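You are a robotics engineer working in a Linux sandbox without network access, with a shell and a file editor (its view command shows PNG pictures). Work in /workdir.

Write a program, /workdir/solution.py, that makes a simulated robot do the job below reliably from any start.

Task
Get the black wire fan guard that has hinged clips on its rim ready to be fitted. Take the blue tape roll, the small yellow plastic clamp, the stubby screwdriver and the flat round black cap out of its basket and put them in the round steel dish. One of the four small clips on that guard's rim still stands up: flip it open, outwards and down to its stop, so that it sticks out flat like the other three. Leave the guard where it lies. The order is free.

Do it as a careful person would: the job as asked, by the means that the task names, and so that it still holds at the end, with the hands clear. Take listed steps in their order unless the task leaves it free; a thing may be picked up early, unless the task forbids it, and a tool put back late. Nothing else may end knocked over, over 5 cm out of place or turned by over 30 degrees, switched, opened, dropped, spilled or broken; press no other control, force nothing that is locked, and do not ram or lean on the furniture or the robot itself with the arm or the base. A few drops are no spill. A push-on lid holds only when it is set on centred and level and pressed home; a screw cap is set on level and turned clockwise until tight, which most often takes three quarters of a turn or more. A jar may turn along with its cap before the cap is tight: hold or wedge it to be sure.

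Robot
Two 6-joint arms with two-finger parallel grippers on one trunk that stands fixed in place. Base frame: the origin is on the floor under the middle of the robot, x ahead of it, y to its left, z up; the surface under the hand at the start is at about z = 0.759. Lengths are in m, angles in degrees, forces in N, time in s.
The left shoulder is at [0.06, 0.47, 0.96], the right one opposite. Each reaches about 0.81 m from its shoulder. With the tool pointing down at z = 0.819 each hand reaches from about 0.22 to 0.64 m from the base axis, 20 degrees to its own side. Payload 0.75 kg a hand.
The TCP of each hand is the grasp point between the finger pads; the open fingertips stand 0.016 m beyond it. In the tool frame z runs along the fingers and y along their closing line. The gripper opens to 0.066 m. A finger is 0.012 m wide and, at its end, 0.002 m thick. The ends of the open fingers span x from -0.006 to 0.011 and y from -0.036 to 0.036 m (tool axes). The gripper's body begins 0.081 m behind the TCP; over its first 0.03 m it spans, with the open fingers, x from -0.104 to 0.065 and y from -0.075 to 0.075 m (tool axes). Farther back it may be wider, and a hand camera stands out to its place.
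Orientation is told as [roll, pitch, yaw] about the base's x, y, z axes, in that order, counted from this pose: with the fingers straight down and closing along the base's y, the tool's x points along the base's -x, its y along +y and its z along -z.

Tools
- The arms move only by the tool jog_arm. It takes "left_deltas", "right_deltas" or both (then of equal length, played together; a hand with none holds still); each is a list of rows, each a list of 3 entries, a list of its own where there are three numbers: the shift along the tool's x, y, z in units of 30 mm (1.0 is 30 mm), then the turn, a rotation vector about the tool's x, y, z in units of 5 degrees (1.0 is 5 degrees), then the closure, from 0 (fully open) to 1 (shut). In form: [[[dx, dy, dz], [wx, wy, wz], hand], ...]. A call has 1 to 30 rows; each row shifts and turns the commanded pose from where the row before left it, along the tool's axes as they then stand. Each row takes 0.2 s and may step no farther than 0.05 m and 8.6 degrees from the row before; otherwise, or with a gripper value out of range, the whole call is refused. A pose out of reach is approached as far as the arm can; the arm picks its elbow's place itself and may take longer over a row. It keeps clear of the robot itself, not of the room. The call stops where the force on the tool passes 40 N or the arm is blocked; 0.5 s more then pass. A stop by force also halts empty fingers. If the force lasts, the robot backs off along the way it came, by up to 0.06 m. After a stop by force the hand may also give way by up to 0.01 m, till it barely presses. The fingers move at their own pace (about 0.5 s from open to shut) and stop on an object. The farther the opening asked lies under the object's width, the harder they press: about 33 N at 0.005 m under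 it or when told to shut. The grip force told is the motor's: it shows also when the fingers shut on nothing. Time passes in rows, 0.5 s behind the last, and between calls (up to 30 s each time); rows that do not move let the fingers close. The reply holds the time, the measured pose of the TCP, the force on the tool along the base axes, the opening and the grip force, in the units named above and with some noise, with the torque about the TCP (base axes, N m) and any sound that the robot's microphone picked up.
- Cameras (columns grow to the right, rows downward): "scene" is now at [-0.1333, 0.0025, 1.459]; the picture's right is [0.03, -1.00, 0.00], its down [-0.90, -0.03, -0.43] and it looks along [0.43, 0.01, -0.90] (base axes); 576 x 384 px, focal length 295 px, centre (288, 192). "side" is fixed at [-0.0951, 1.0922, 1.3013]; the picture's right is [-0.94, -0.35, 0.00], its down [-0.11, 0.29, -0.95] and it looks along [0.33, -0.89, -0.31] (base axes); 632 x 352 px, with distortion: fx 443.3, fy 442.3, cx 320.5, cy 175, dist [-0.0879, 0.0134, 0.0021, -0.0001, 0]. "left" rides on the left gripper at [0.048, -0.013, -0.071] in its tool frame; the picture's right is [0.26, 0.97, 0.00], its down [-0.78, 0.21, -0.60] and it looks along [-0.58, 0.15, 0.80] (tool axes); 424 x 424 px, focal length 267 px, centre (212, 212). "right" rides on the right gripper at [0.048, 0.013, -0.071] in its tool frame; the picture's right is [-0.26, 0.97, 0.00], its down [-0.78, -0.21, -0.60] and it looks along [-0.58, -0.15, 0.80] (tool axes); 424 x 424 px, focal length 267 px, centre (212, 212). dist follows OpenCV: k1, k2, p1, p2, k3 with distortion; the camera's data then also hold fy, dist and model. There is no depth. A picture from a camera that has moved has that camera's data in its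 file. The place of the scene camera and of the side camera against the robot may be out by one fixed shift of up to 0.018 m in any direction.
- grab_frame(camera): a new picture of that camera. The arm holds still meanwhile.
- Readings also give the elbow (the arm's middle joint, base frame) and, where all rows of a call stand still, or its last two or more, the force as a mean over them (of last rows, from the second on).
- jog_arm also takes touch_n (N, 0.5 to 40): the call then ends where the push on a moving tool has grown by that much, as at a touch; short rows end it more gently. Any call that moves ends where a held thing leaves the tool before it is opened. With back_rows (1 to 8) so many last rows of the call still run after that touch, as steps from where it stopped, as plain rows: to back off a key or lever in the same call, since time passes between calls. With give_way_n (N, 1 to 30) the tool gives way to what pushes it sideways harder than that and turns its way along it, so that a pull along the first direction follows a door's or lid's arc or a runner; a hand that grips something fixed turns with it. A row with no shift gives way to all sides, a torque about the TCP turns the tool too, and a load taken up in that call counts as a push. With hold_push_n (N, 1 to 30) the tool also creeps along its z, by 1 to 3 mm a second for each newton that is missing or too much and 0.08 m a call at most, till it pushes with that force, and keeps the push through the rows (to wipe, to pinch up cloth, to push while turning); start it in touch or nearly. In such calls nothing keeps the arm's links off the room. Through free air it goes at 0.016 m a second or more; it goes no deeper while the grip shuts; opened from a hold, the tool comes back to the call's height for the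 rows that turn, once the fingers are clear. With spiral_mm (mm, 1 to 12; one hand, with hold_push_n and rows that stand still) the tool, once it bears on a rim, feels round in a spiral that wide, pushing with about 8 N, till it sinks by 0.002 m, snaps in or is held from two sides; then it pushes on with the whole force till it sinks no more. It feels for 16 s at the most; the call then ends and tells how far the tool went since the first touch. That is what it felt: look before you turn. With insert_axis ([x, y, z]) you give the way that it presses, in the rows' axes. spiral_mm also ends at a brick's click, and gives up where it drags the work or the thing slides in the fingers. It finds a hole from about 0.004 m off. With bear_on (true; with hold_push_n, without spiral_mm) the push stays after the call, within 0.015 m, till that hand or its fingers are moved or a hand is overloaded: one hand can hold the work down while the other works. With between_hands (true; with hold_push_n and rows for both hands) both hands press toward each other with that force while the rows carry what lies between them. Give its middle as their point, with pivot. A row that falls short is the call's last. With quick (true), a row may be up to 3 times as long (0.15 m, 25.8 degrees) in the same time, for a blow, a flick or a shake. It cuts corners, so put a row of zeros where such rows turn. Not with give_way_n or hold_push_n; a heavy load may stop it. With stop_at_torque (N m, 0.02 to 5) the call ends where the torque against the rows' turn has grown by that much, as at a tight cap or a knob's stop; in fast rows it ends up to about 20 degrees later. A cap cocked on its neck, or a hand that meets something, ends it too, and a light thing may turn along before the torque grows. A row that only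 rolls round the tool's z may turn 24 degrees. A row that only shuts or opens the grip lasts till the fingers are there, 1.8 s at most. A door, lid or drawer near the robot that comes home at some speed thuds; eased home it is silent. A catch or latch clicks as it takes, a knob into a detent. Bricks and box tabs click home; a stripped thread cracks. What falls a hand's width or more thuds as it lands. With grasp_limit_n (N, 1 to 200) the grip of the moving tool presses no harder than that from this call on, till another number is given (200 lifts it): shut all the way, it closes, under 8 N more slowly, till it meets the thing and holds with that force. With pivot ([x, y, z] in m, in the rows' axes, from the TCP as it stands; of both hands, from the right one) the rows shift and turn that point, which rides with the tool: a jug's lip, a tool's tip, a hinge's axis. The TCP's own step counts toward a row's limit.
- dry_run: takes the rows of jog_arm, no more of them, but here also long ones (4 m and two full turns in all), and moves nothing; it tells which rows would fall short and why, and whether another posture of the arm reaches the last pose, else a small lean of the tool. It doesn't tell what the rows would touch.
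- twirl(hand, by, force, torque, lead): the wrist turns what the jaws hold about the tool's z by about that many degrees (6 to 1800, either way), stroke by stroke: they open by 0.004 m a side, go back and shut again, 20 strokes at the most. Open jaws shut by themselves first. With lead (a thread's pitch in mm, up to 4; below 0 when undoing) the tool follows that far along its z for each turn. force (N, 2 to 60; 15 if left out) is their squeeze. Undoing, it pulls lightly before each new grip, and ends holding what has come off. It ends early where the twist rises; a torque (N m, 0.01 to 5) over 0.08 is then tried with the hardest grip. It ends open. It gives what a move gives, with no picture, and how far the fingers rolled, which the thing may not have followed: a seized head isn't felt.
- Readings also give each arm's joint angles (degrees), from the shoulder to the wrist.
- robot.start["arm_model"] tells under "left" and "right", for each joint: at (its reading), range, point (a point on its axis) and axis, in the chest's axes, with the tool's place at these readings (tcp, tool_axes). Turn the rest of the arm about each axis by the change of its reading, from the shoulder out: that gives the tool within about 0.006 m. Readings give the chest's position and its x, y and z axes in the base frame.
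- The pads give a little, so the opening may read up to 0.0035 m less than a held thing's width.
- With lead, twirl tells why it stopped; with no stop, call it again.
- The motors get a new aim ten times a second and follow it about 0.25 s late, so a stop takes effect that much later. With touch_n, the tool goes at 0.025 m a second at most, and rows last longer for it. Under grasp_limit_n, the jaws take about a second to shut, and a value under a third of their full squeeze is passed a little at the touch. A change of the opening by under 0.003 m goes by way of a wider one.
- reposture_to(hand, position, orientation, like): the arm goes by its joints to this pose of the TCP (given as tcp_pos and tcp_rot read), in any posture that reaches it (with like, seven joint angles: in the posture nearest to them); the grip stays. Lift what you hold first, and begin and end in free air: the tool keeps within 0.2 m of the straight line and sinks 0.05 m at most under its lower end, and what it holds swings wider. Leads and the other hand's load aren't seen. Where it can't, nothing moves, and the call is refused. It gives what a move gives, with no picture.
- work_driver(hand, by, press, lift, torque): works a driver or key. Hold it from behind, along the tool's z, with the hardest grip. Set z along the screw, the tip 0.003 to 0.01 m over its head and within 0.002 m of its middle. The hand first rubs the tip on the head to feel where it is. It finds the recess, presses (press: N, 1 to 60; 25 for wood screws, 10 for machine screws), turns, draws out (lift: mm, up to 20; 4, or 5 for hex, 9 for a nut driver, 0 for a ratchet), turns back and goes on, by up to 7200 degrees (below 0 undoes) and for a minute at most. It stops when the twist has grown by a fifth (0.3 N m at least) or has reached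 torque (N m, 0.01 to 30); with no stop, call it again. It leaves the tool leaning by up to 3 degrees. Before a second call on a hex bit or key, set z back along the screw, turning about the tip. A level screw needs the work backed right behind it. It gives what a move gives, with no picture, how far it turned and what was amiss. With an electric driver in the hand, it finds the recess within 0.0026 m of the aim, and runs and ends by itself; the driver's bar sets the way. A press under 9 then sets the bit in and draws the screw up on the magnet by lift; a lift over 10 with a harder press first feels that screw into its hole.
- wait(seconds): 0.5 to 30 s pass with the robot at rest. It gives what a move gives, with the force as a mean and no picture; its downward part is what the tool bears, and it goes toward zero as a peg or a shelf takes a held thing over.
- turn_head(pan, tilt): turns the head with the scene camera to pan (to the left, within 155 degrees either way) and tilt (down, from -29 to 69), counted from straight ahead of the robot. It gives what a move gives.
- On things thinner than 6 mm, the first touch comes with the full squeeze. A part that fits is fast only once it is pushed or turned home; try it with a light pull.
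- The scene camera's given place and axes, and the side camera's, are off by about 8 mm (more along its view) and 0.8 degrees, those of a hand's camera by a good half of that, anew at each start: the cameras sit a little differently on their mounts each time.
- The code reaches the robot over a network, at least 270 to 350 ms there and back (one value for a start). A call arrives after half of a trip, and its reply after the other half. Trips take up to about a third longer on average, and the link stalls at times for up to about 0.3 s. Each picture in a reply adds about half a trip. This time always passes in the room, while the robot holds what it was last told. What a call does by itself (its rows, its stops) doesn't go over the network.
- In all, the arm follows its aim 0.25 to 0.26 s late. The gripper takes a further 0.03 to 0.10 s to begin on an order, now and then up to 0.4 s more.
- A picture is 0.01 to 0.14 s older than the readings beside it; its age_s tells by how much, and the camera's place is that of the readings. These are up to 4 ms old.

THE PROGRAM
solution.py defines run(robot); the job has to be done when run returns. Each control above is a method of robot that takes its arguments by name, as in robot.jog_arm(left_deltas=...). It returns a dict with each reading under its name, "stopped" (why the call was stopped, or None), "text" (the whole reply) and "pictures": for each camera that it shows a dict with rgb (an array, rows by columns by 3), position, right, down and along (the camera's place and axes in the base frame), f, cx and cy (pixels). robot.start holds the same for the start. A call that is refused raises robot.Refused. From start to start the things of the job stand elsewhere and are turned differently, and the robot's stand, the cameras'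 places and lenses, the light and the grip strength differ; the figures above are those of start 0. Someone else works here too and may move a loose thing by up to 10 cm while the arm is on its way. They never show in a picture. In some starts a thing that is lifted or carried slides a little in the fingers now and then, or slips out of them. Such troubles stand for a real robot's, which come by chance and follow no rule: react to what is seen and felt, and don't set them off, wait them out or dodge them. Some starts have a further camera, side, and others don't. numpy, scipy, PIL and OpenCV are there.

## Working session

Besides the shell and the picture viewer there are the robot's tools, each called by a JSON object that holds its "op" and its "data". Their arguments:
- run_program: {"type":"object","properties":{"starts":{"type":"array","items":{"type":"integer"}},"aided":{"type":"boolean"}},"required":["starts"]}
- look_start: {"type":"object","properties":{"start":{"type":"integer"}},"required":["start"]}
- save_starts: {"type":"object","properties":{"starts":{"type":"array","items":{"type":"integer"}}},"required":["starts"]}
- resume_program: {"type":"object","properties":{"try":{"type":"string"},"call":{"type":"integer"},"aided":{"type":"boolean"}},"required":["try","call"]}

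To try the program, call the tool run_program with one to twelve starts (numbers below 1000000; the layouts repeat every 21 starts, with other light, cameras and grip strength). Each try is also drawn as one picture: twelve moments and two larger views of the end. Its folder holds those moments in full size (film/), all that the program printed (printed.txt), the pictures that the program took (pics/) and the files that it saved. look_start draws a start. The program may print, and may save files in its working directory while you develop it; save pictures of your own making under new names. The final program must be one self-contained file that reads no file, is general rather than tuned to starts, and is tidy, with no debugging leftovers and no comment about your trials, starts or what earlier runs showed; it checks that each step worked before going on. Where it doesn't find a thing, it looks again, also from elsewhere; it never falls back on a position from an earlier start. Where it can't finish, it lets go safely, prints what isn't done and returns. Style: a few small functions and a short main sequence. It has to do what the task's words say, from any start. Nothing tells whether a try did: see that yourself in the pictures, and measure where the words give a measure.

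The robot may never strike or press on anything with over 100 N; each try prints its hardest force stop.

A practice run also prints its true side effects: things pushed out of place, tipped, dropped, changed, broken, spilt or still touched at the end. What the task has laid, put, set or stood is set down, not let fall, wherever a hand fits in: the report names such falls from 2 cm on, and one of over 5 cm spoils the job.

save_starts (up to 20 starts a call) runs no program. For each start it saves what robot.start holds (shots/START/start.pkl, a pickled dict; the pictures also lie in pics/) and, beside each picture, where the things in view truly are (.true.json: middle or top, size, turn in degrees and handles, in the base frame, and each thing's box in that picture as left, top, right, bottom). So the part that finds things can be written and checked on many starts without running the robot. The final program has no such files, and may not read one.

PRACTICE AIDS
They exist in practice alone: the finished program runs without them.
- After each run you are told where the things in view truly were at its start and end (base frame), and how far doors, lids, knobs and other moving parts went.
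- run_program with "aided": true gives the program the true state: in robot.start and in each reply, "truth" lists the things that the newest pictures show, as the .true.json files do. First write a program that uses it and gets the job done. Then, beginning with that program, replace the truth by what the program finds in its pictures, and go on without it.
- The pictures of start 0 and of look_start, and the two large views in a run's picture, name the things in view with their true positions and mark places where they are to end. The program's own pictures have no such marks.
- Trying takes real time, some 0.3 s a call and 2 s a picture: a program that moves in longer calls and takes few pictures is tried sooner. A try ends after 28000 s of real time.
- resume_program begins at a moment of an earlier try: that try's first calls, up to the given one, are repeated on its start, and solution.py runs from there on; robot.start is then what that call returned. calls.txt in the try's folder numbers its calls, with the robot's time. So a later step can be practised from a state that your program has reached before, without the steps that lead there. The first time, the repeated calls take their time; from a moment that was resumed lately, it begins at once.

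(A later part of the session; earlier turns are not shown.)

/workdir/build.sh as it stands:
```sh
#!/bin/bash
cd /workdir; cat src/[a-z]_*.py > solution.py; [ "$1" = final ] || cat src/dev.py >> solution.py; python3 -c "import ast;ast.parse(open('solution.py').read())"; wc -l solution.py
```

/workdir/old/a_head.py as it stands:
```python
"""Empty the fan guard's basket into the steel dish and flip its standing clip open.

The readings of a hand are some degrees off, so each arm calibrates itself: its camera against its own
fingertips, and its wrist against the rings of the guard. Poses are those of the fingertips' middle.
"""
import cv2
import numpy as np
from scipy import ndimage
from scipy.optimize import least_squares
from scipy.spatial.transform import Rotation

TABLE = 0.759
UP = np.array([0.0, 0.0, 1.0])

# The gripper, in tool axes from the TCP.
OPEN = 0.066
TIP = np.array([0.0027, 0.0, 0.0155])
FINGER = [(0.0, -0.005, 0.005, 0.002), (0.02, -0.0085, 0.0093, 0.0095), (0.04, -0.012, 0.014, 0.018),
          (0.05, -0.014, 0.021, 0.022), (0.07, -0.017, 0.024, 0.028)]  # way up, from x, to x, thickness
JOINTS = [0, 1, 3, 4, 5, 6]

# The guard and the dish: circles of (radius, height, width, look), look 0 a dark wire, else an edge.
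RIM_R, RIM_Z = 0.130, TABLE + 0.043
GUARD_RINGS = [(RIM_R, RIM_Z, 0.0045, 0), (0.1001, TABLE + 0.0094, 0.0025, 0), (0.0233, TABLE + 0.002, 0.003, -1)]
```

View /tmp/a.png

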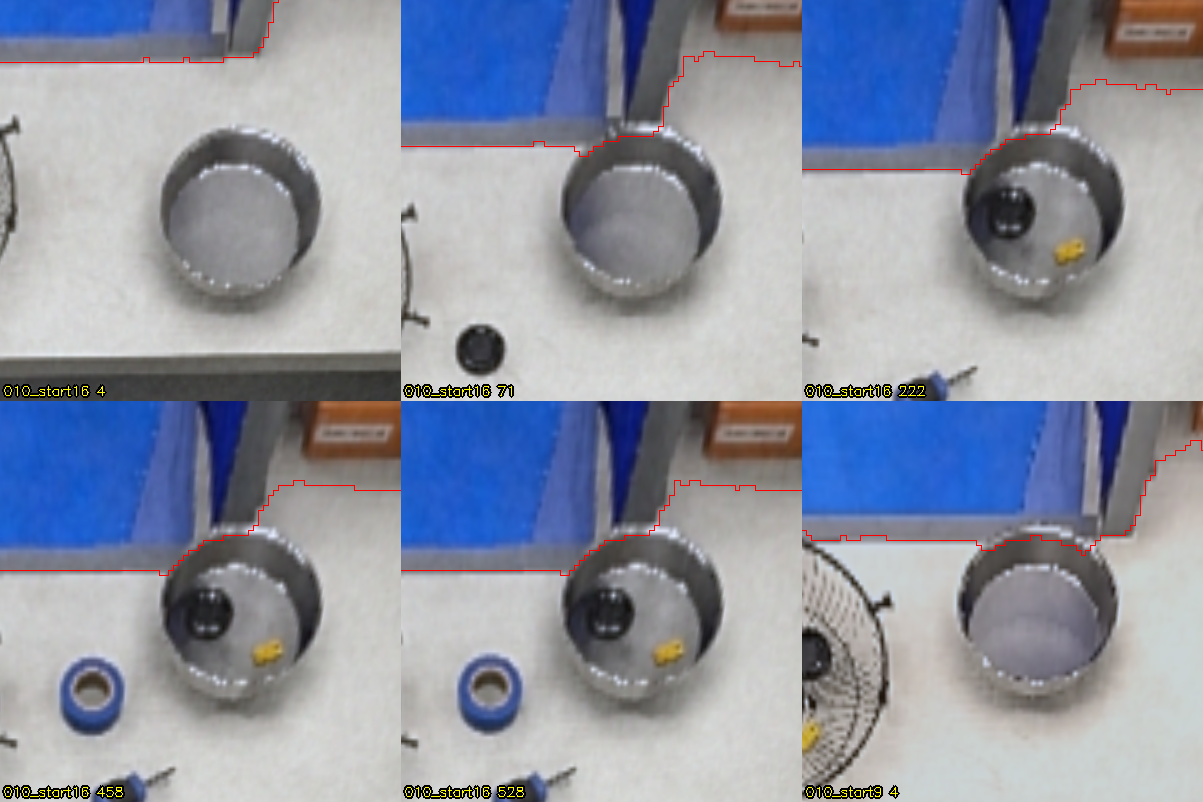

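```bash
cd /workdir && ./build.sh && wc -l src/*.py && cat src/a_head.py src/b_arm.py
```

```text
1037 solution.py
  104 src/a_head.py
  139 src/b_arm.py
  194 src/c_view.py
   93 src/d_things.py
   67 src/dev.py
  155 src/e_bench.py
   57 src/exp1.py
   19 src/exp2.py
   31 src/exp3.py
  285 src/f_job.py
 1144 total
"""Empty the fan guard's basket into the steel dish and flip its standing clip open.

The head camera gives a map of the bench. The readings of a hand are some degrees off, so each arm
calibrates itself: its camera against its own fingertips, and its wrist against the rings of the guard.
A thing that no single arm can take all the way is set down on the bench for the other arm.

A pose is (x, y, z, yaw, lean) of the fingertips' middle; a spot is (x, y, yaw) of a thing.
"""
import cv2
import numpy as np
from scipy import ndimage
from scipy.optimize import least_squares
from scipy.spatial.transform import Rotation

TABLE = 0.759
UP = np.array([0.0, 0.0, 1.0])
RISE = np.array([0.0, 0.0, 1.0, 0.0, 0.0])

# The arm and its gripper, in tool axes.
JOINTS = [0, 1, 3, 4, 5, 6]
LAG = np.radians([[0.2, 1.6, 0.4, -0.1, 0.15, 0.25], [-0.1, -0.55, -0.35, -0.3, -0.2, 0.0]])  # going down, up
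REACH, WRIST = 0.575, 0.2155
OPEN = 0.066
TIP = np.array([0.0027, 0.0, 0.0155])
FINGER = [(0.0, -0.005, 0.005, 0.002), (0.02, -0.0085, 0.0093, 0.0095), (0.04, -0.012, 0.014, 0.018),
          (0.05, -0.014, 0.021, 0.022), (0.07, -0.017, 0.024, 0.028)]  # way up, from x, to x, thickness
CAMERA = np.array([[x, y, -0.078] for x in (0.03, 0.066) for y in (-0.03, 0.0, 0.03)])
BODY = np.array([[x, y, -0.0965] for x in np.linspace(-0.107, 0.062, 5) for y in np.linspace(-0.075, 0.075, 5)
                 if abs(x + 0.0225) > 0.08 or abs(y) > 0.07])
GRIPS = [(flip, lean) for flip in (0.0, np.pi) for lean in (0.0, 0.2, 0.4)]
APPROACH, LET_GO = 0.018, 0.007  # opening beyond a thing's width

# The guard: rings of (radius, height, width, whether a wire or an edge), and (radius, height) profiles.
RIM_R, RIM_Z = 0.130, TABLE + 0.043
RINGS = [(RIM_R, RIM_Z, 0.0045, True), (0.1001, TABLE + 0.0094, 0.0025, True), (0.0233, TABLE + 0.002, 0.003, False)]
BASKET = np.transpose([(0.047, TABLE + 0.004), (0.1, TABLE + 0.009), (0.12, TABLE + 0.018), (RIM_R, RIM_Z)])
CLIPS, PINS = np.array([0, 90, 170, 244]), np.array([39, 218])  # degrees round the rim from one of the clips
CLIP = np.linspace((0.005, 0.012), (0.007, 0.026), 6)  # a standing clip, outward and up from its hinge

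DISH_R, DISH_Z, DISH_FLOOR_R, DISH_FLOOR_Z = 0.0755, TABLE + 0.042, 0.064, TABLE + 0.014


class Trouble(Exception):
    """A step did not work."""


# ---------------------------------------------------------------- geometry

def turn(axis, angle):
    return cv2.Rodrigues(np.asarray(axis, float) * angle)[0]


def turn_between(first, second):
    """The rotation vector, in base axes, that takes the first orientation to the second."""
    return Rotation.from_matrix(second @ first.T).as_rotvec()


def heading(angle):
    return np.stack([np.cos(angle), np.sin(angle)], -1)


def bearing(vector):
    return np.arctan2(vector[..., 1], vector[..., 0])


def wrap(angle):
    return (angle + np.pi) % (2 * np.pi) - np.pi


def apart(first, second):
    return np.hypot(first[..., 0] - second[..., 0], first[..., 1] - second[..., 1])


def at(place, *more):
    """The place's x and y followed by further coordinates."""
    return np.stack(np.broadcast_arrays(place[..., 0], place[..., 1], *more), -1)


def angles(count):
    return np.arange(count) * 2 * np.pi / count


def grid(half, cell):
    line = np.arange(-round(half / cell), round(half / cell) + 1) * cell
    return np.stack(np.meshgrid(line, line, indexing="ij"), -1)


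def attitude(yaw, lean):
    """Tool axes with the fingers down, leaning toward the yaw; they close level and across it."""
    ahead, cos, sin = at(heading(yaw), 0.0), np.cos(lean)[..., None], np.sin(lean)[..., None]
    return np.stack([-cos * ahead - sin * UP, np.cross(UP, ahead), sin * ahead - cos * UP], -1)


def carried(poses, points):
    """Where points of the tool are at these poses."""
    return poses[..., None, :3] + points @ attitude(poses[..., 3], poses[..., 4]).swapaxes(-1, -2)


def finger_shape(side, gap):
    """Corners of a finger's cross sections."""
    return np.array([[[x, side * (gap / 2 + y), -up] for x in (back, front) for y in (0, thick)]
                     for up, back, front, thick in FINGER])


# ---------------------------------------------------------------- arms

class Arm:
    """An arm that is steered by its joints' angles, making up for their offsets and their friction."""

    def __init__(self, robot, side):
        model = robot.start["arm_model"][side]
        chest = np.array(robot.start["chest position"])
        self.robot, self.side, sign = robot, side, 1 if side == "left" else -1
        self.zero = np.radians(model["at"])[JOINTS]
        self.range = np.radians(model["range"])[JOINTS]
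        self.points = np.array(model["point"])[JOINTS] + chest
        self.axes = np.array([model["axis"][j] / np.linalg.norm(model["axis"][j]) for j in JOINTS])
        self.tool = Rotation.from_matrix(np.transpose(model["tool_axes"])).as_matrix()
        self.tip = np.array(model["tcp"]) + chest + self.tool @ TIP
        self.shoulder = self.points[1]
        self.home = at(self.shoulder + [0.22, 0.05 * sign, 0], TABLE + 0.22, 0.0, 0.0)
        self.lens = np.array([0.0481, -0.0125 * sign, -0.0712]) - TIP
        self.lens_axes = Rotation.from_matrix(np.transpose([[0.256 * sign, 0.9667, 0.0],
                                                            [-0.7757, 0.2054 * sign, -0.5968],
                                                            [-0.5769, 0.1527 * sign, 0.8024]])).as_matrix()
        self.error = np.zeros(5)  # offsets of two wrist joints, and the shift into the map
        self.guard_views = None  # the views that it was calibrated with
        self.way = np.zeros(6, int)  # 1 where the joint last went up
        self.opening = OPEN
        self.read(robot.start)
        self.command = self.joints

    def forward(self, joints, error=np.zeros(5)):
        """Place, axes and Jacobian of the fingertips at these readings."""
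        axes, shift, lines = np.eye(3), error[2:], []
        for axis, point, angle in zip(self.axes, self.points, joints - self.zero + np.r_[0, 0, 0, error[:2], 0]):
            lines.append((axes @ axis, axes @ point + shift))
            joint = turn(axis, angle)
            shift, axes = shift + axes @ (point - joint @ point), axes @ joint
        tip = axes @ self.tip + shift
        spins, points = np.array(lines).transpose(1, 0, 2)
        return tip, axes @ self.tool, np.vstack([np.cross(spins, tip - points).T, spins.T])

    def inverse(self, place, axes, joints, error=np.zeros(5)):
        """The joint angles for a place and axes of the fingertips, and how far they miss."""
        for _ in range(60):
            tip, tool, jacobian = self.forward(joints, error)
            miss = np.r_[place - tip, turn_between(tool, axes)]
            if np.abs(miss).max() < 2e-5:
                break
            step = np.linalg.solve(jacobian.T @ jacobian + 1e-4 * np.eye(6), jacobian.T @ miss)
            joints = np.clip(joints + np.clip(step, -0.3, 0.3), *self.range.T)
        return joints, np.abs(miss).max()

    def read(self, reply):
        axes = Rotation.from_euler("xyz", reply[self.side + "_tcp_rot"], degrees=True).as_matrix() * [-1, 1, -1]
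        rough = np.radians(reply[self.side + "_joint angles"])[JOINTS]
        self.joints = self.inverse(reply[self.side + "_tcp_pos"] + axes @ TIP, axes, rough)[0]
        self.gap, self.push = reply[self.side + "_finger_gap"], reply[self.side + "_ft_force"][2]

    def unwound(self, pose):
        """The pose with its yaw within half a turn of the arm's own direction."""
        ahead = bearing(pose[:3] - self.shoulder)
        return np.r_[pose[:3], ahead + wrap(pose[3] - ahead), pose[4]]

    def pose(self):
        tip, axes, _ = self.forward(self.joints, self.error)
        return self.unwound(np.r_[tip, bearing(-axes[:, 0]), np.arcsin(-axes[2, 0])])

    def strain(self, poses):
        """A cost that rises steeply toward the ends of the reach and of the wrist's roll."""
        raised = at(poses, np.maximum(poses[..., 2], RIM_Z + 0.035), poses[..., 3], poses[..., 4])
        wrist = carried(raised, np.array([[0.0, 0.0, -WRIST]]))[..., 0, :] - self.shoulder - self.error[2:]
        roll = np.abs(wrap(poses[..., 3] - bearing(wrist)))
        return (np.exp((np.linalg.norm(wrist, axis=-1) - REACH) / 0.005) + np.exp((roll - 2.3) / 0.1)
                + 0.15 * roll + 8 * poses[..., 4] ** 2)

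    def play(self, commands, rest):
        """Run through these commanded joint angles, then stand still for some rows."""
        closure = float(np.clip(1 - self.opening / OPEN, 0, 1))
        poses = [self.forward(joints)[:2] for joints in [self.command] + commands]
        rows = []
        for (place, axes), (goal, goal_axes) in zip(poses, poses[1:]):
            shift = axes.T @ (goal - goal_axes @ TIP - place + axes @ TIP)
            spin = np.degrees(axes.T @ turn_between(axes, goal_axes))
            parts = int(max(np.linalg.norm(shift) / 0.049, np.linalg.norm(spin) / 8.5)) + 1
            for part in range(parts):
                step = Rotation.from_rotvec(-spin * part / parts, degrees=True).apply(shift / parts)
                rows.append([(step / 0.03).tolist(), (spin / parts / 5).tolist(), closure])
        rows += [[[0, 0, 0], [0, 0, 0], closure]] * rest
        for first in range(0, len(rows), 30):
            reply = self.robot.jog_arm(**{self.side + "_deltas": rows[first:first + 30]})
            self.read(reply)
            if reply["stopped"]:
                self.command = self.joints
                raise Trouble(f"the {self.side} arm stopped: {reply['stopped']}")
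        self.command = commands[-1] if commands else self.command

    def move(self, path, step=0.03, free=True):
        """Go along straight lines through the poses; what a free move misses is made up for in the next."""
        joints, way, commands, pose = self.joints, self.way, [], self.pose()
        for goal in map(self.unwound, path):
            count = int(max(np.linalg.norm((goal - pose)[:3]) / step, np.linalg.norm((goal - pose)[3:]) / 0.125)) + 1
            for pose in np.linspace(pose, goal, count + 1)[1:]:
                after, miss = self.inverse(pose[:3], attitude(*pose[3:]), joints, self.error)
                if miss > 0.002:
                    raise Trouble(f"a pose is out of the {self.side} arm's reach")
                way = np.where(np.abs(after - joints) > 3e-4, after > joints, way).astype(int)
                joints = after
                commands.append(joints - LAG[way, range(6)])
        self.way = way
        self.play(commands, 1)
        if free:
            self.command = self.command + 0.8 * (self.joints - joints)

    def lower(self, pose, beyond):
        """Go down in steps till something is touched, at most so far beyond the pose; tells the height left."""
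        self.move([pose + 0.036 * RISE], step=0.012)
        friction = np.inf
        for height in (0.022, 0.01, 0.004, 0.0, -0.004, -0.008, -0.012):
            if height >= -beyond:
                self.move([pose + height * RISE], step=0.006, free=False)
                left, friction = self.pose()[2] - pose[2], min(friction, self.push)
                if left - height > (0.003 if self.push > friction + 2 else 0.006):
                    self.move([pose + left * RISE], free=False)
                    break
        return left

    def lift(self, z):
        pose = self.pose()
        self.move([pose + max(z - pose[2], 0) * RISE], step=0.015)

    def grip(self, opening):
        self.opening = min(opening, OPEN)
        self.play([], 2)

    def holds(self):
        return self.opening == 0 and self.gap > 0.003

    def look(self):
        return View(self.robot.grab_frame(camera=self.side)["pictures"][self.side], self)
```

```bash
cd /workdir && cat src/c_view.py src/d_things.py
```

```text
# ---------------------------------------------------------------- pictures

class View:
    """A picture and its camera's pose; that of a hand's camera follows the arm's calibration."""

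    def __init__(self, picture, arm=None):
        self.rgb = self.whole = picture["rgb"].astype(np.float32)
        paleness = self.rgb.min(2)
        self.white = self.rgb[paleness >= np.percentile(paleness, 85)].mean(0)
        self.focal, self.middle = picture["f"], np.array([picture["cx"], picture["cy"]]) - 0.5
        self.place = np.array(picture["position"])
        self.axes = np.transpose([picture["right"], picture["down"], picture["along"]])
        if arm:
            self.arm, self.joints, self.gap = arm, arm.joints, arm.gap
            self.hide_fingers()

    def aim(self, error):
        self.tip, self.tool, _ = self.arm.forward(self.joints, error)
        self.place, self.axes = self.tip + self.tool @ self.arm.lens, self.tool @ self.arm.lens_axes

    def hide_fingers(self):
        self.aim(self.arm.error)
        mask = np.zeros(self.whole.shape[:2], np.uint8)
        for side in (1, -1):
            sections = self.project(self.tip + finger_shape(side, self.gap) @ self.tool.T).round().astype(np.int32)
            for pair in zip(sections, sections[1:]):
                cv2.fillConvexPoly(mask, cv2.convexHull(np.vstack(pair)), 1)
        self.rgb = np.where(cv2.dilate(mask, np.ones((7, 7), np.uint8))[..., None], np.nan, self.whole)

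    def project(self, points):
        local = (points - self.place) @ self.axes
        return self.middle + self.focal * local[..., :2] / np.maximum(local[..., 2:], 0.005)

    def sample(self, pixels):
        """The colours at these pixels as shares of white, not a number where nothing is seen."""
        flat = pixels.reshape(len(pixels), -1, 2).astype(np.float32)
        colours = cv2.remap(self.rgb, flat, None, cv2.INTER_LINEAR, borderValue=(np.nan,) * 3)
        return colours.reshape(pixels.shape[:-1] + (3,)) / self.white

    def plan(self, centre, z, half, cell):
        """The level plane at this height as seen from above: the cells' places and colours."""
        places = centre[:2] + grid(half, cell)
        return places, self.sample(self.project(at(places, z)))


def shade(colours):
    return np.log(colours.mean(-1) + 0.05)


def ramp(value, low, high):
    return np.clip((value - low) / (high - low), 0, 1)


def correlate(feature, pattern):
    return cv2.filter2D(np.nan_to_num(feature).astype(np.float32), -1, pattern.astype(np.float32),
                        borderType=cv2.BORDER_CONSTANT)


def peak(places, score, allowed):
    """The best allowed place and its score."""
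    score = np.where(allowed, score, -1)
    return places[np.unravel_index(score.argmax(), score.shape)], float(score.max())


def band(offsets, radius, width):
    return np.exp(-((np.linalg.norm(offsets, axis=-1) - radius) / width) ** 2)


def calibrate_lens(arm, views):
    """Find where the camera sits from the outline of the open fingertips."""
    image = np.sqrt(cv2.GaussianBlur(np.mean([view.whole for view in views], (0, 3)), (0, 0), 1.0))
    outline = np.array([[0.0093, 0.0423, -0.02], [0.0048, 0.0345, 0], [0.0048, 0.033, 0],
                        [-0.0048, 0.033, 0], [-0.0085, 0.033, -0.02]])
    share = np.linspace(0.1, 0.9, 8)[:, None, None]
    for half, cell in ((0.015, 0.0012), (0.0016, 0.0004), (0.0004, 0.0002)):
        line = grid(half, cell)[:, 0, 0]
        trials = arm.lens + np.stack(np.meshgrid(line, line, line), -1).reshape(-1, 3)
        contrast = 0
        for side in (1, -1):
            local = (outline[:, None] * [1, side, 1] - trials) @ arm.lens_axes
            pixels = views[0].middle + views[0].focal * local[..., :2] / local[..., 2:]
            for first in (0, 2, 3):
                edge = pixels[first + 1] - pixels[first]
                outward = edge[:, ::-1] * [-side, side] / np.linalg.norm(edge, axis=1, keepdims=True)
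                for way in (1, -1):
                    spots = pixels[first] + share * edge + 1.5 * way * outward
                    contrast += way * ndimage.map_coordinates(image, spots.T[::-1], order=1).sum(1)
        arm.lens = trials[np.argmax(contrast)]
    for view in views:
        view.hide_fingers()


def trace_ring(view, centre, ring, reach):
    """Look across a circle for its image: its points, the pixels where they are seen, and the normals there."""
    radius, z, width, is_wire = ring
    count = int(40 + 900 * radius)
    points = at(centre + radius * heading(angles(count)), z)
    pixels = view.project(points)
    along = np.roll(pixels, -1, 0) - np.roll(pixels, 1, 0)
    along /= np.linalg.norm(along, axis=1, keepdims=True) + 1e-9
    normal = along[:, ::-1] * [-1, 1]
    scale = view.focal / np.maximum((points - view.place) @ view.axes[:, 2], 0.03)
    offsets = np.arange(-int(6 * reach / width) - 8, int(6 * reach / width) + 9) * width / 6
    sideways = np.linspace(-0.002, 0.002, 7)[:, None] * along[:, None, None]
    spots = offsets[:, None, None] * normal[:, None, None] + sideways
    profile = view.sample(pixels[:, None, None] + scale[:, None, None, None] * spots).mean(2)
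    profile = shade(profile) if is_wire else 3 * np.sqrt(profile.mean(-1))

    def mean(*steps):
        return np.mean([np.roll(profile, -step, 1) for step in steps], 0)[:, 7:-7]

    if is_wire:
        response = np.minimum(mean(-7, -6, -5), mean(5, 6, 7)) - mean(-2, -1, 0, 1, 2)
    else:
        response = mean(-1, -2, -3) - mean(1, 2, 3)
    offsets, best = offsets[7:-7], np.nan_to_num(response).argmax(1)
    height = response[np.arange(count), best]
    near = np.abs(np.arange(len(offsets)) - best[:, None]) <= 4
    weights = np.where(near, np.maximum(response - 0.6 * height[:, None], 0), 0)
    found = (height > 0.1) & np.isfinite(weights).all(1) & (best > 0) & (best < len(offsets) - 1)
    offset = (weights[found] * offsets).sum(1) / weights[found].sum(1)
    return points[found], pixels[found] + (offset * scale[found])[:, None] * normal[found], normal[found]


def fit_rings(views, centre, before, doubt):
    """The arm's error that lays the guard's rings on their images, and how many points agree."""
    def misses(trial):
        parts = []
        for view, (points, pixels, normals) in zip(views, traces):
            view.aim(trial)
            parts.append(((view.project(points) - pixels) * normals).sum(1) / max(0.6, 200 * reach))
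        miss = np.concatenate(parts)
        return np.r_[(trial - before) / doubt, np.sign(miss) * np.sqrt(np.log1p(miss ** 2))]

    error = before
    for reach, rings in ((0.012, RINGS[:1]), (0.006, RINGS[:1]), (0.006, RINGS), (0.003, RINGS), (0.002, RINGS)):
        traces = []
        for view in views:
            view.aim(error)
            traces.append([np.concatenate(part) for part in zip(*(trace_ring(view, centre, ring, reach) for ring in rings))])
        error = least_squares(misses, error, x_scale=[0.005, 0.005, 0.001, 0.001, 0.001], max_nfev=20).x
    return error, int((np.abs(misses(error)[len(error):]) < 1).sum())


def spot_guard(view, near, half):
    """The guard's rim is a thin dark circle."""
    places, colours = view.plan(near, RIM_Z, half + 0.15, 0.002)
    level = shade(colours)
    wire = cv2.morphologyEx(np.nan_to_num(level, nan=-3.0), cv2.MORPH_BLACKHAT, np.ones((7, 7), np.uint8))
    rim, outer, inner = (band(grid(0.15, 0.002), RIM_R + more, 0.003) for more in (0, 0.012, -0.012))
    score = correlate(np.minimum(wire, 1.2) * np.isfinite(level), (rim - (outer + inner) / 2) / rim.sum())
    return peak(places, score, apart(places, near) < half)


def spot_dish(view, near, half, cell):
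    """The dish's rim and floor are circles of edges that face its centre; the score is per length in sight."""
    offsets, score = grid(0.085, cell), 0
    for radius, z, weight in ((DISH_R, DISH_Z, 0.6), (DISH_FLOOR_R, DISH_FLOOR_Z, 0.4)):
        places, colours = view.plan(near, z, half + 0.085, cell)
        down, across = np.gradient(cv2.GaussianBlur(shade(colours), (5, 5), 0.8))
        edges = np.nan_to_num(down + 1j * across) ** 2
        edges /= np.abs(edges) + 0.03 ** 2
        ring = band(offsets, radius, 0.001 + cell)
        spokes = ring * np.exp(2j * bearing(offsets))
        seen = np.maximum(correlate(np.isfinite(down + across), ring), 0.3 * ring.sum())
        score += weight * (correlate(edges.real, spokes.real) + correlate(edges.imag, spokes.imag)) / seen
    return peak(places, score, apart(places, near) < half)


def clip_marks(view, centre, swing):
    """For each degree round the guard, how much darker it is along a clip at this swing than beside it."""
    outward, up = (CLIP @ turn(UP, np.radians(swing))[:2, :2]).T
    points = at(centre + (RIM_R + outward)[:, None] * heading(angles(360))[:, None], RIM_Z + up)
    level = view.sample(view.project(points)).mean(-1)
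    beside = np.minimum(np.roll(level, 7, 0), np.roll(level, -7, 0))
    marks = np.nan_to_num(((beside - level) / (beside + level + 0.05)).mean(1))
    return ndimage.uniform_filter1d(marks, 3, mode="wrap")


def find_clips(view, centre):
    """The clips' angles, from the uneven spacing of what sticks out of the rim; the least flat one comes first."""
    flat = ndimage.maximum_filter1d(clip_marks(view, centre, 90), 3, mode="wrap").clip(0)
    clips = (CLIPS + np.argmax(sum(np.roll(flat, -offset) ** 0.5 for offset in np.r_[CLIPS, PINS]))) % 360
    return np.radians(clips[np.argsort(flat[clips])])


def measure_clip(view, centre, near):
    """The angle and the swing, in degrees from upright, of the clip near an angle, and how well it shows."""
    degrees, swings = round(np.degrees(near)) + np.arange(-7, 8), np.arange(0, 106, 15)
    marks = np.array([clip_marks(view, centre, swing)[degrees % 360] for swing in swings])
    row, column = np.unravel_index(marks.argmax(), marks.shape)
    return np.radians(degrees[column]), swings[row], marks.max()


# ---------------------------------------------------------------- the things

def drum(radius, *heights):
    return np.vstack([at(radius * heading(angles(24)), z) for z in heights])


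def barrel(*sections):
    """Points on the screwdriver, which lies along x, from sections of (x, radius)."""
    return np.vstack([np.roll(drum(radius, x), 1, 1) for x, radius in sections]) + 0.0165 * UP


def colour_maps(colours, cell):
    """How blue, yellow, dark and black each cell is; thin wires and glints don't count."""
    red, green, blue = np.moveaxis(np.nan_to_num(colours, nan=0.45), -1, 0)
    warm, bright = np.minimum(red, green), np.max([red, green, blue], 0)
    solid = cv2.medianBlur(np.uint8(200 * bright.clip(0, 1)), 2 * round(0.002 / cell) + 1) / 200
    return {"blue": ramp((blue - red) / (blue + red + 0.15), 0.1, 0.24),
            "yellow": ramp((warm - blue) / (warm + blue + 0.15), 0.15, 0.35),
            "dark": ramp(solid, 0.5, 0.3), "black": ramp(solid, 0.36, 0.16)}


class Thing:
    """A thing to move: how wide it is where it is held, and how far beside its middle that is; its slot in the
    dish; its outline as discs of (x, radius, height of the underside); and its convex parts by colour."""

    def __init__(self, name, height, width, beside, slot, discs, parts):
        self.name, self.height, self.width, self.beside, self.slot, self.parts = name, height, width, beside, slot, parts
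        self.along, self.radii, self.under = np.transpose(discs)
        self.is_round, self.is_thin = len(discs) == 1, height < 0.01
        self.spot, self.failures = None, 0

    def discs(self, spots):
        return spots[..., None, :2] + self.along[:, None] * heading(spots[..., 2:])

    def turns(self, spots):
        """The spots with all the yaws that come to the same."""
        return at(spots[..., None, :], spots[..., 2:] + angles(24 if self.is_round else 1))

    def patterns(self, eye, yaw, cell):
        """The look on the plane of its top from an eye at this offset, as weights for each colour."""
        size = round((np.max(np.abs(self.along) + self.radii) + 0.025) / cell)
        labels = np.zeros((2 * size + 1,) * 2, np.uint8)
        parts = [(label, points @ turn(UP, yaw).T - self.height * UP) for label, (_, points) in enumerate(self.parts)]
        for label, points in sorted(parts, key=lambda part: part[1].mean(0) @ eye):
            flat = eye[:2] + (points - eye)[:, :2] * eye[2] / (eye - points)[:, 2:]
            corners = (16 * (flat[:, ::-1] / cell + size)).round().astype(np.int32)
            cv2.fillConvexPoly(labels, cv2.convexHull(corners), label + 1, shift=4)
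        colours = np.array([""] + [colour for colour, _ in self.parts])[labels]
        near = (ndimage.distance_transform_edt(labels == 0) * cell < 0.006) & (colours != "any")
        own = {colour: colours == colour for colour, _ in self.parts if colour not in ("any", "pale")}
        return {colour: cells / max(cells.sum(), 1) - (near & ~cells) / (near & ~cells).sum() for colour, cells in own.items()}

    def match(self, view, near, half, yaws, cell, bench):
        z = bench.floor(near) + self.height
        places, colours = view.plan(near, z, half + np.max(np.abs(self.along) + self.radii) + 0.015, cell)
        maps, allowed = colour_maps(colours, cell), (apart(places, near) < half) & bench.has_room(self, places)
        trials = []
        for yaw in near[2] + (np.zeros(1) if self.is_round else yaws):
            patterns = self.patterns(view.place - at(near, z), yaw, cell)
            fits = [correlate(maps[key], patterns[key]).clip(0) for key in patterns]
            place, score = peak(places, np.prod(fits, 0) ** (1 / len(fits)), allowed)
            trials.append((at(place, yaw), score - 0.005 * abs(wrap(yaw - near[2]))))
        return max(trials, key=lambda trial: trial[1])

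    def seek(self, view, near, half, bench):
        """Its most likely spot in a view, within half of a spot near by, and the likeness there."""
        spot, likeness = self.match(view, near, half, angles(24), 0.002, bench)
        if likeness < 0.25:
            return spot, likeness
        return self.match(view, spot, 0.01, np.linspace(-0.2, 0.2, 9), 0.0008, bench)

    def find(self, view, near, half, bench):
        """Its spot in a close view, or None."""
        spot, likeness = self.seek(view, near, half, bench)
        return spot if likeness > 0.43 else None


def make_things():
    """The things in the order in which they go into the dish."""
    box = np.array([[x, y, z] for x in (-0.0135, 0.0135) for y in (-0.007, 0.007) for z in (0, 0.005)])
    return [Thing("black cap", 0.008, 0.049, 0.0, (-0.025, -0.0194, 0.0), [(0, 0.025, 0)],
                  [("black", drum(0.0245, 0, 0.008)), ("any", drum(0.0175, 0.0085))]),
            Thing("yellow clamp", 0.007, 0.014, 0.0, (0.03, 0.0297, 1.6), [(-0.007, 0.009, 0), (0.007, 0.009, 0)],
                  [("yellow", box)]),
            Thing("stubby screwdriver", 0.033, 0.035, 0.0, (-0.023, 0.029, 0.0),
                  [(-0.005, 0.018, 0), (0.006, 0.017, 0), (0.02, 0.012, 0), (0.045, 0.004, 0.013), (0.07, 0.004, 0.013)],
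                  [("blue", barrel((-0.0195, 0.007), (-0.0175, 0.0125), (-0.012, 0.0175))),
                   ("dark", barrel((-0.012, 0.0175), (0.009, 0.016), (0.02, 0.01))),
                   ("blue", barrel((0.02, 0.01), (0.0275, 0.011))), ("any", barrel((0.0275, 0.003), (0.074, 0.003)))]),
            Thing("tape roll", 0.019, 0.014, 0.0237, (0.0134, -0.0217, 0.0), [(0, 0.031, 0)],
                  [("blue", drum(0.031, 0, 0.019)), ("pale", drum(0.019, 0.019))])]
```

```bash
cd /workdir && cat src/e_bench.py
```

```text
# ---------------------------------------------------------------- the map, and plans on it

class Bench:
    """Where the guard, the dish and the things are, and where the bench is bare or cluttered."""

    def __init__(self):
        self.things = make_things()
        self.guard = self.dish = self.clips = self.corner = self.to_edge = self.to_clutter = self.worktop = None
        self.chance = np.random.default_rng(0)

    def chart(self, view):
        """Make the map from the head camera's view; tells whether it shows the guard and the dish."""
        ahead = np.array([0.35, 0.0])
        guard = spot_guard(view, ahead, 0.5)[0]
        eye, trials = view.place, []
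        for share in np.linspace(0.95, 1.05, 11):  # the rim's size tells the camera's distance
            view.place = at(guard, RIM_Z) + share * (eye - at(guard, RIM_Z))
            trials.append((*spot_guard(view, guard, 0.02), view.place))
        guard, guard_score, view.place = max(trials, key=lambda trial: trial[1])
        dish, dish_score = spot_dish(view, ahead, 0.6, 0.002)
        self.scores = guard_score, dish_score
        if guard_score < 0.15 or dish_score < 0.33 or apart(guard, dish) < RIM_R + DISH_R:
            return False
        places, colours = view.plan(guard, TABLE, 0.8, 0.005)
        bare = (colours.min(-1) > 0.7) & (np.ptp(colours, axis=-1) < 0.15)
        at_rims = places + (RIM_Z - TABLE) / (view.place[2] - TABLE) * (view.place[:2] - places)
        under, behind = ((apart(where, guard) < RIM_R + 0.006) | (apart(where, dish) < DISH_R + 0.006)
                         for where in (places, at_rims))
        nearest = ndimage.distance_transform_edt(behind & ~under, return_indices=True)[1]
        labels = ndimage.label(ndimage.binary_closing((bare | under)[tuple(nearest)]))[0]
        bare = labels == labels[len(labels) // 2, len(labels) // 2]
        past_edge = np.logical_or.accumulate(bare)
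        labels = ndimage.label(ndimage.binary_opening(~bare & past_edge, iterations=2))[0]
        clutter = (labels > 0) & (np.bincount(labels.ravel())[labels] > 400)
        self.guard, self.dish, self.clips, self.corner = guard, dish, find_clips(view, guard), places[0, 0]
        self.worktop = ndimage.maximum_filter1d(past_edge, 21) & ~clutter
        self.to_edge = ndimage.distance_transform_edt(bare, 0.005)
        self.to_clutter = ndimage.distance_transform_edt(~clutter, 0.005) - ndimage.distance_transform_edt(clutter, 0.005)
        return True

    def look_up(self, distances, places):
        cells = ((places[..., :2] - self.corner) / 0.005).round().astype(int).clip(0, len(distances) - 1)
        return distances[cells[..., 0], cells[..., 1]]

    def open_space(self, places):
        return self.look_up(self.to_clutter, places)

    def has_room(self, thing, places):
        """Whether a thing can be at these places: on the bench, and not inside a tall thing."""
        room = self.look_up(self.worktop, places)
        for other in self.things:
            if other is not thing and other.spot is not None and not other.is_thin:
                for centre, radius in zip(other.discs(other.spot), other.radii):
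                    room = room & ((apart(places, centre) > radius) | self.in_dish(places))
        return room

    def in_dish(self, places):
        return apart(places, self.dish) < DISH_FLOOR_R

    def floor(self, places):
        return np.where(self.in_dish(places), DISH_FLOOR_Z, np.interp(apart(places, self.guard), *BASKET, right=TABLE))

    def move_dish(self, dish):
        for thing in self.stored():
            thing.spot = thing.spot + at(dish - self.dish, 0.0)
        self.dish = dish

    def stored(self):
        return [thing for thing in self.things if thing.spot is not None and self.in_dish(thing.spot)]

    def neighbours(self, thing):
        """The other things and their spots. In the dish, a tall thing may come to lie partly on a thin one."""
        return {other: other.spot for other in self.things if other is not thing and other.spot is not None
                and not (other.is_thin and not thing.is_thin and self.in_dish(other.spot))}

    def tightness(self, points, radii, places, neighbours):
        """A cost for coming down at these places with discs that end close to the guard, the dish or a thing."""
        gaps = np.inf
        for centre, inner, bottom, flare, outer, top in (
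                (self.guard, 0.105, TABLE, 0.5, RIM_R + 0.034, RIM_Z + 0.003),
                (self.dish, DISH_FLOOR_R, DISH_FLOOR_Z, 0.27, DISH_R + 0.009, DISH_Z)):
            radius, inside = apart(points, centre), apart(places, centre)[..., None] < inner + 0.01
            gap = np.where(inside, inner + flare * (points[..., 2] - bottom) - radius, radius - outer)
            gaps = np.minimum(gaps, np.maximum(gap - radii, 2 * (points[..., 2] - top)))
        for thing, spots in neighbours.items():
            above = points[..., 2] - self.floor(spots)[..., None] - thing.height
            for centres, radius in zip(np.moveaxis(thing.discs(spots), -2, 0), thing.radii):
                gaps = np.minimum(gaps, np.maximum(apart(points, centres[..., None, :]) - radius - radii, 2 * above))
        return shortfall(gaps.min(-1), 0.002, 0.0015)

    def crowding(self, poses):
        """A cost for bringing the gripper's body over clutter, which may be tall."""
        return shortfall(self.open_space(carried(poses, BODY)).min(-1), 0.022, 0.005)

    def hold(self, thing, spots, flip, lean):
        """The poses in which the hand holds a thing at these spots."""
        place = spots[..., :2] + thing.beside * heading(spots[..., 2] + np.pi / 2)
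        return at(place, self.floor(place) + 0.005 * np.sin(lean) + 0.004 * (not thing.is_thin), spots[..., 2] + flip, lean)

    def efforts(self, thing, spots, arms, neighbours):
        """For each arm and grip, what it costs to hold a thing at these spots."""
        hands = [np.vstack([finger_shape(side, thing.width + play)[:3].reshape(-1, 3) for side in (1, -1)] + [CAMERA])
                 for play in (LET_GO, APPROACH)]
        hand, costs = np.where(self.in_dish(spots)[..., None, None], *hands), {}
        for grip in GRIPS:
            poses = self.hold(thing, spots, *grip)
            cost = self.tightness(carried(poses, hand), 0, spots, neighbours) + self.crowding(poses)
            costs.update({(arm, grip): cost + arm.strain(poses) for arm in arms})
        return costs

    def slot(self, thing, arms):
        """Its slot, with the packing turned and mirrored to suit the hands and what the dish already holds."""
        turns, mirrors, cost, slots = np.tile(angles(24), 2), np.repeat([1, -1], 24), 0, {}
        for other in self.things:
            x, y, yaw = other.slot
            slots[other] = at(self.dish + x * heading(turns) + y * heading(turns + mirrors * np.pi / 2), turns + mirrors * yaw)
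            if other in self.stored():
                cost += 600 * (apart(other.discs(slots[other]).mean(-2), other.discs(other.spot).mean(-2)))
            else:
                earlier = {one: slots[one][:, None] for one in slots if one is not other and one.is_thin <= other.is_thin}
                cost += np.min(list(self.efforts(other, other.turns(slots[other]), arms, earlier).values()), (0, 2))
        return slots[thing][cost.argmin()]

    def free_spots(self, thing, slot):
        """Spots in the dish and spots on the way there, by place and yaw, and what each costs."""
        middle = (self.guard + self.dish) / 2
        inside, outside = slot[:2] + grid(0.024, 0.003).reshape(-1, 2), middle + grid(0.2, 0.0125).reshape(-1, 2)
        spots = at(np.vstack([inside[self.in_dish(inside)], outside[~self.in_dish(outside)]])[:, None], slot[2] + angles(24))
        discs, in_dish = at(thing.discs(spots), self.floor(spots)[..., None] + thing.under), self.in_dish(spots)
        astray = apart(thing.discs(spots).mean(-2), thing.discs(slot).mean(-2))
        to_edge = (self.look_up(self.to_edge, discs) - thing.radii).min(-1)
        by_way = 5 + 5 * apart(spots, middle) + 3 * (self.floor(spots) > TABLE) + shortfall(to_edge, 0.02, 0.004)
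        cost = self.tightness(discs, thing.radii + 0.006 * ~in_dish[..., None], spots, self.neighbours(thing))
        cost += np.where(in_dish, (astray / 0.004) ** 2, by_way)
        keep = cost.min(1) < np.where(in_dish[:, 0], cost[in_dish].min(), 0) + 20
        return spots[keep], cost[keep]

    def plan(self, thing, arms):
        """The first leg of the cheapest way to the dish: the arm, its grip, and the spots to take from and put at."""
        spots, cost = self.free_spots(thing, self.slot(thing, arms))
        starts, in_dish = thing.turns(thing.spot), self.in_dish(spots)
        takes, puts = (self.efforts(thing, where, arms, self.neighbours(thing)) for where in (starts, spots))
        takes = {key: take + thing.failures * self.chance.random(len(take)) for key, take in takes.items()}  # vary retries
        onward = np.min([put + (cost + put)[in_dish].min() for put in puts.values()], 0)
        cost += np.where(in_dish, 0, onward.min(1, keepdims=True) if thing.is_round else onward)
        key = min(puts, key=lambda key: takes[key].min() + (cost + puts[key]).min())
        self.debug = takes[key].min(), (cost + puts[key]).min(), puts[key].ravel()[(cost + puts[key]).argmin()]
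        return *key, starts[takes[key].argmin()], spots.reshape(-1, 3)[(cost + puts[key]).argmin()]


def shortfall(value, wanted, scale):
    """A cost that is about 3 at the wanted value and grows evenly below it."""
    return 4 * np.logaddexp(0, (wanted - value) / scale)
```

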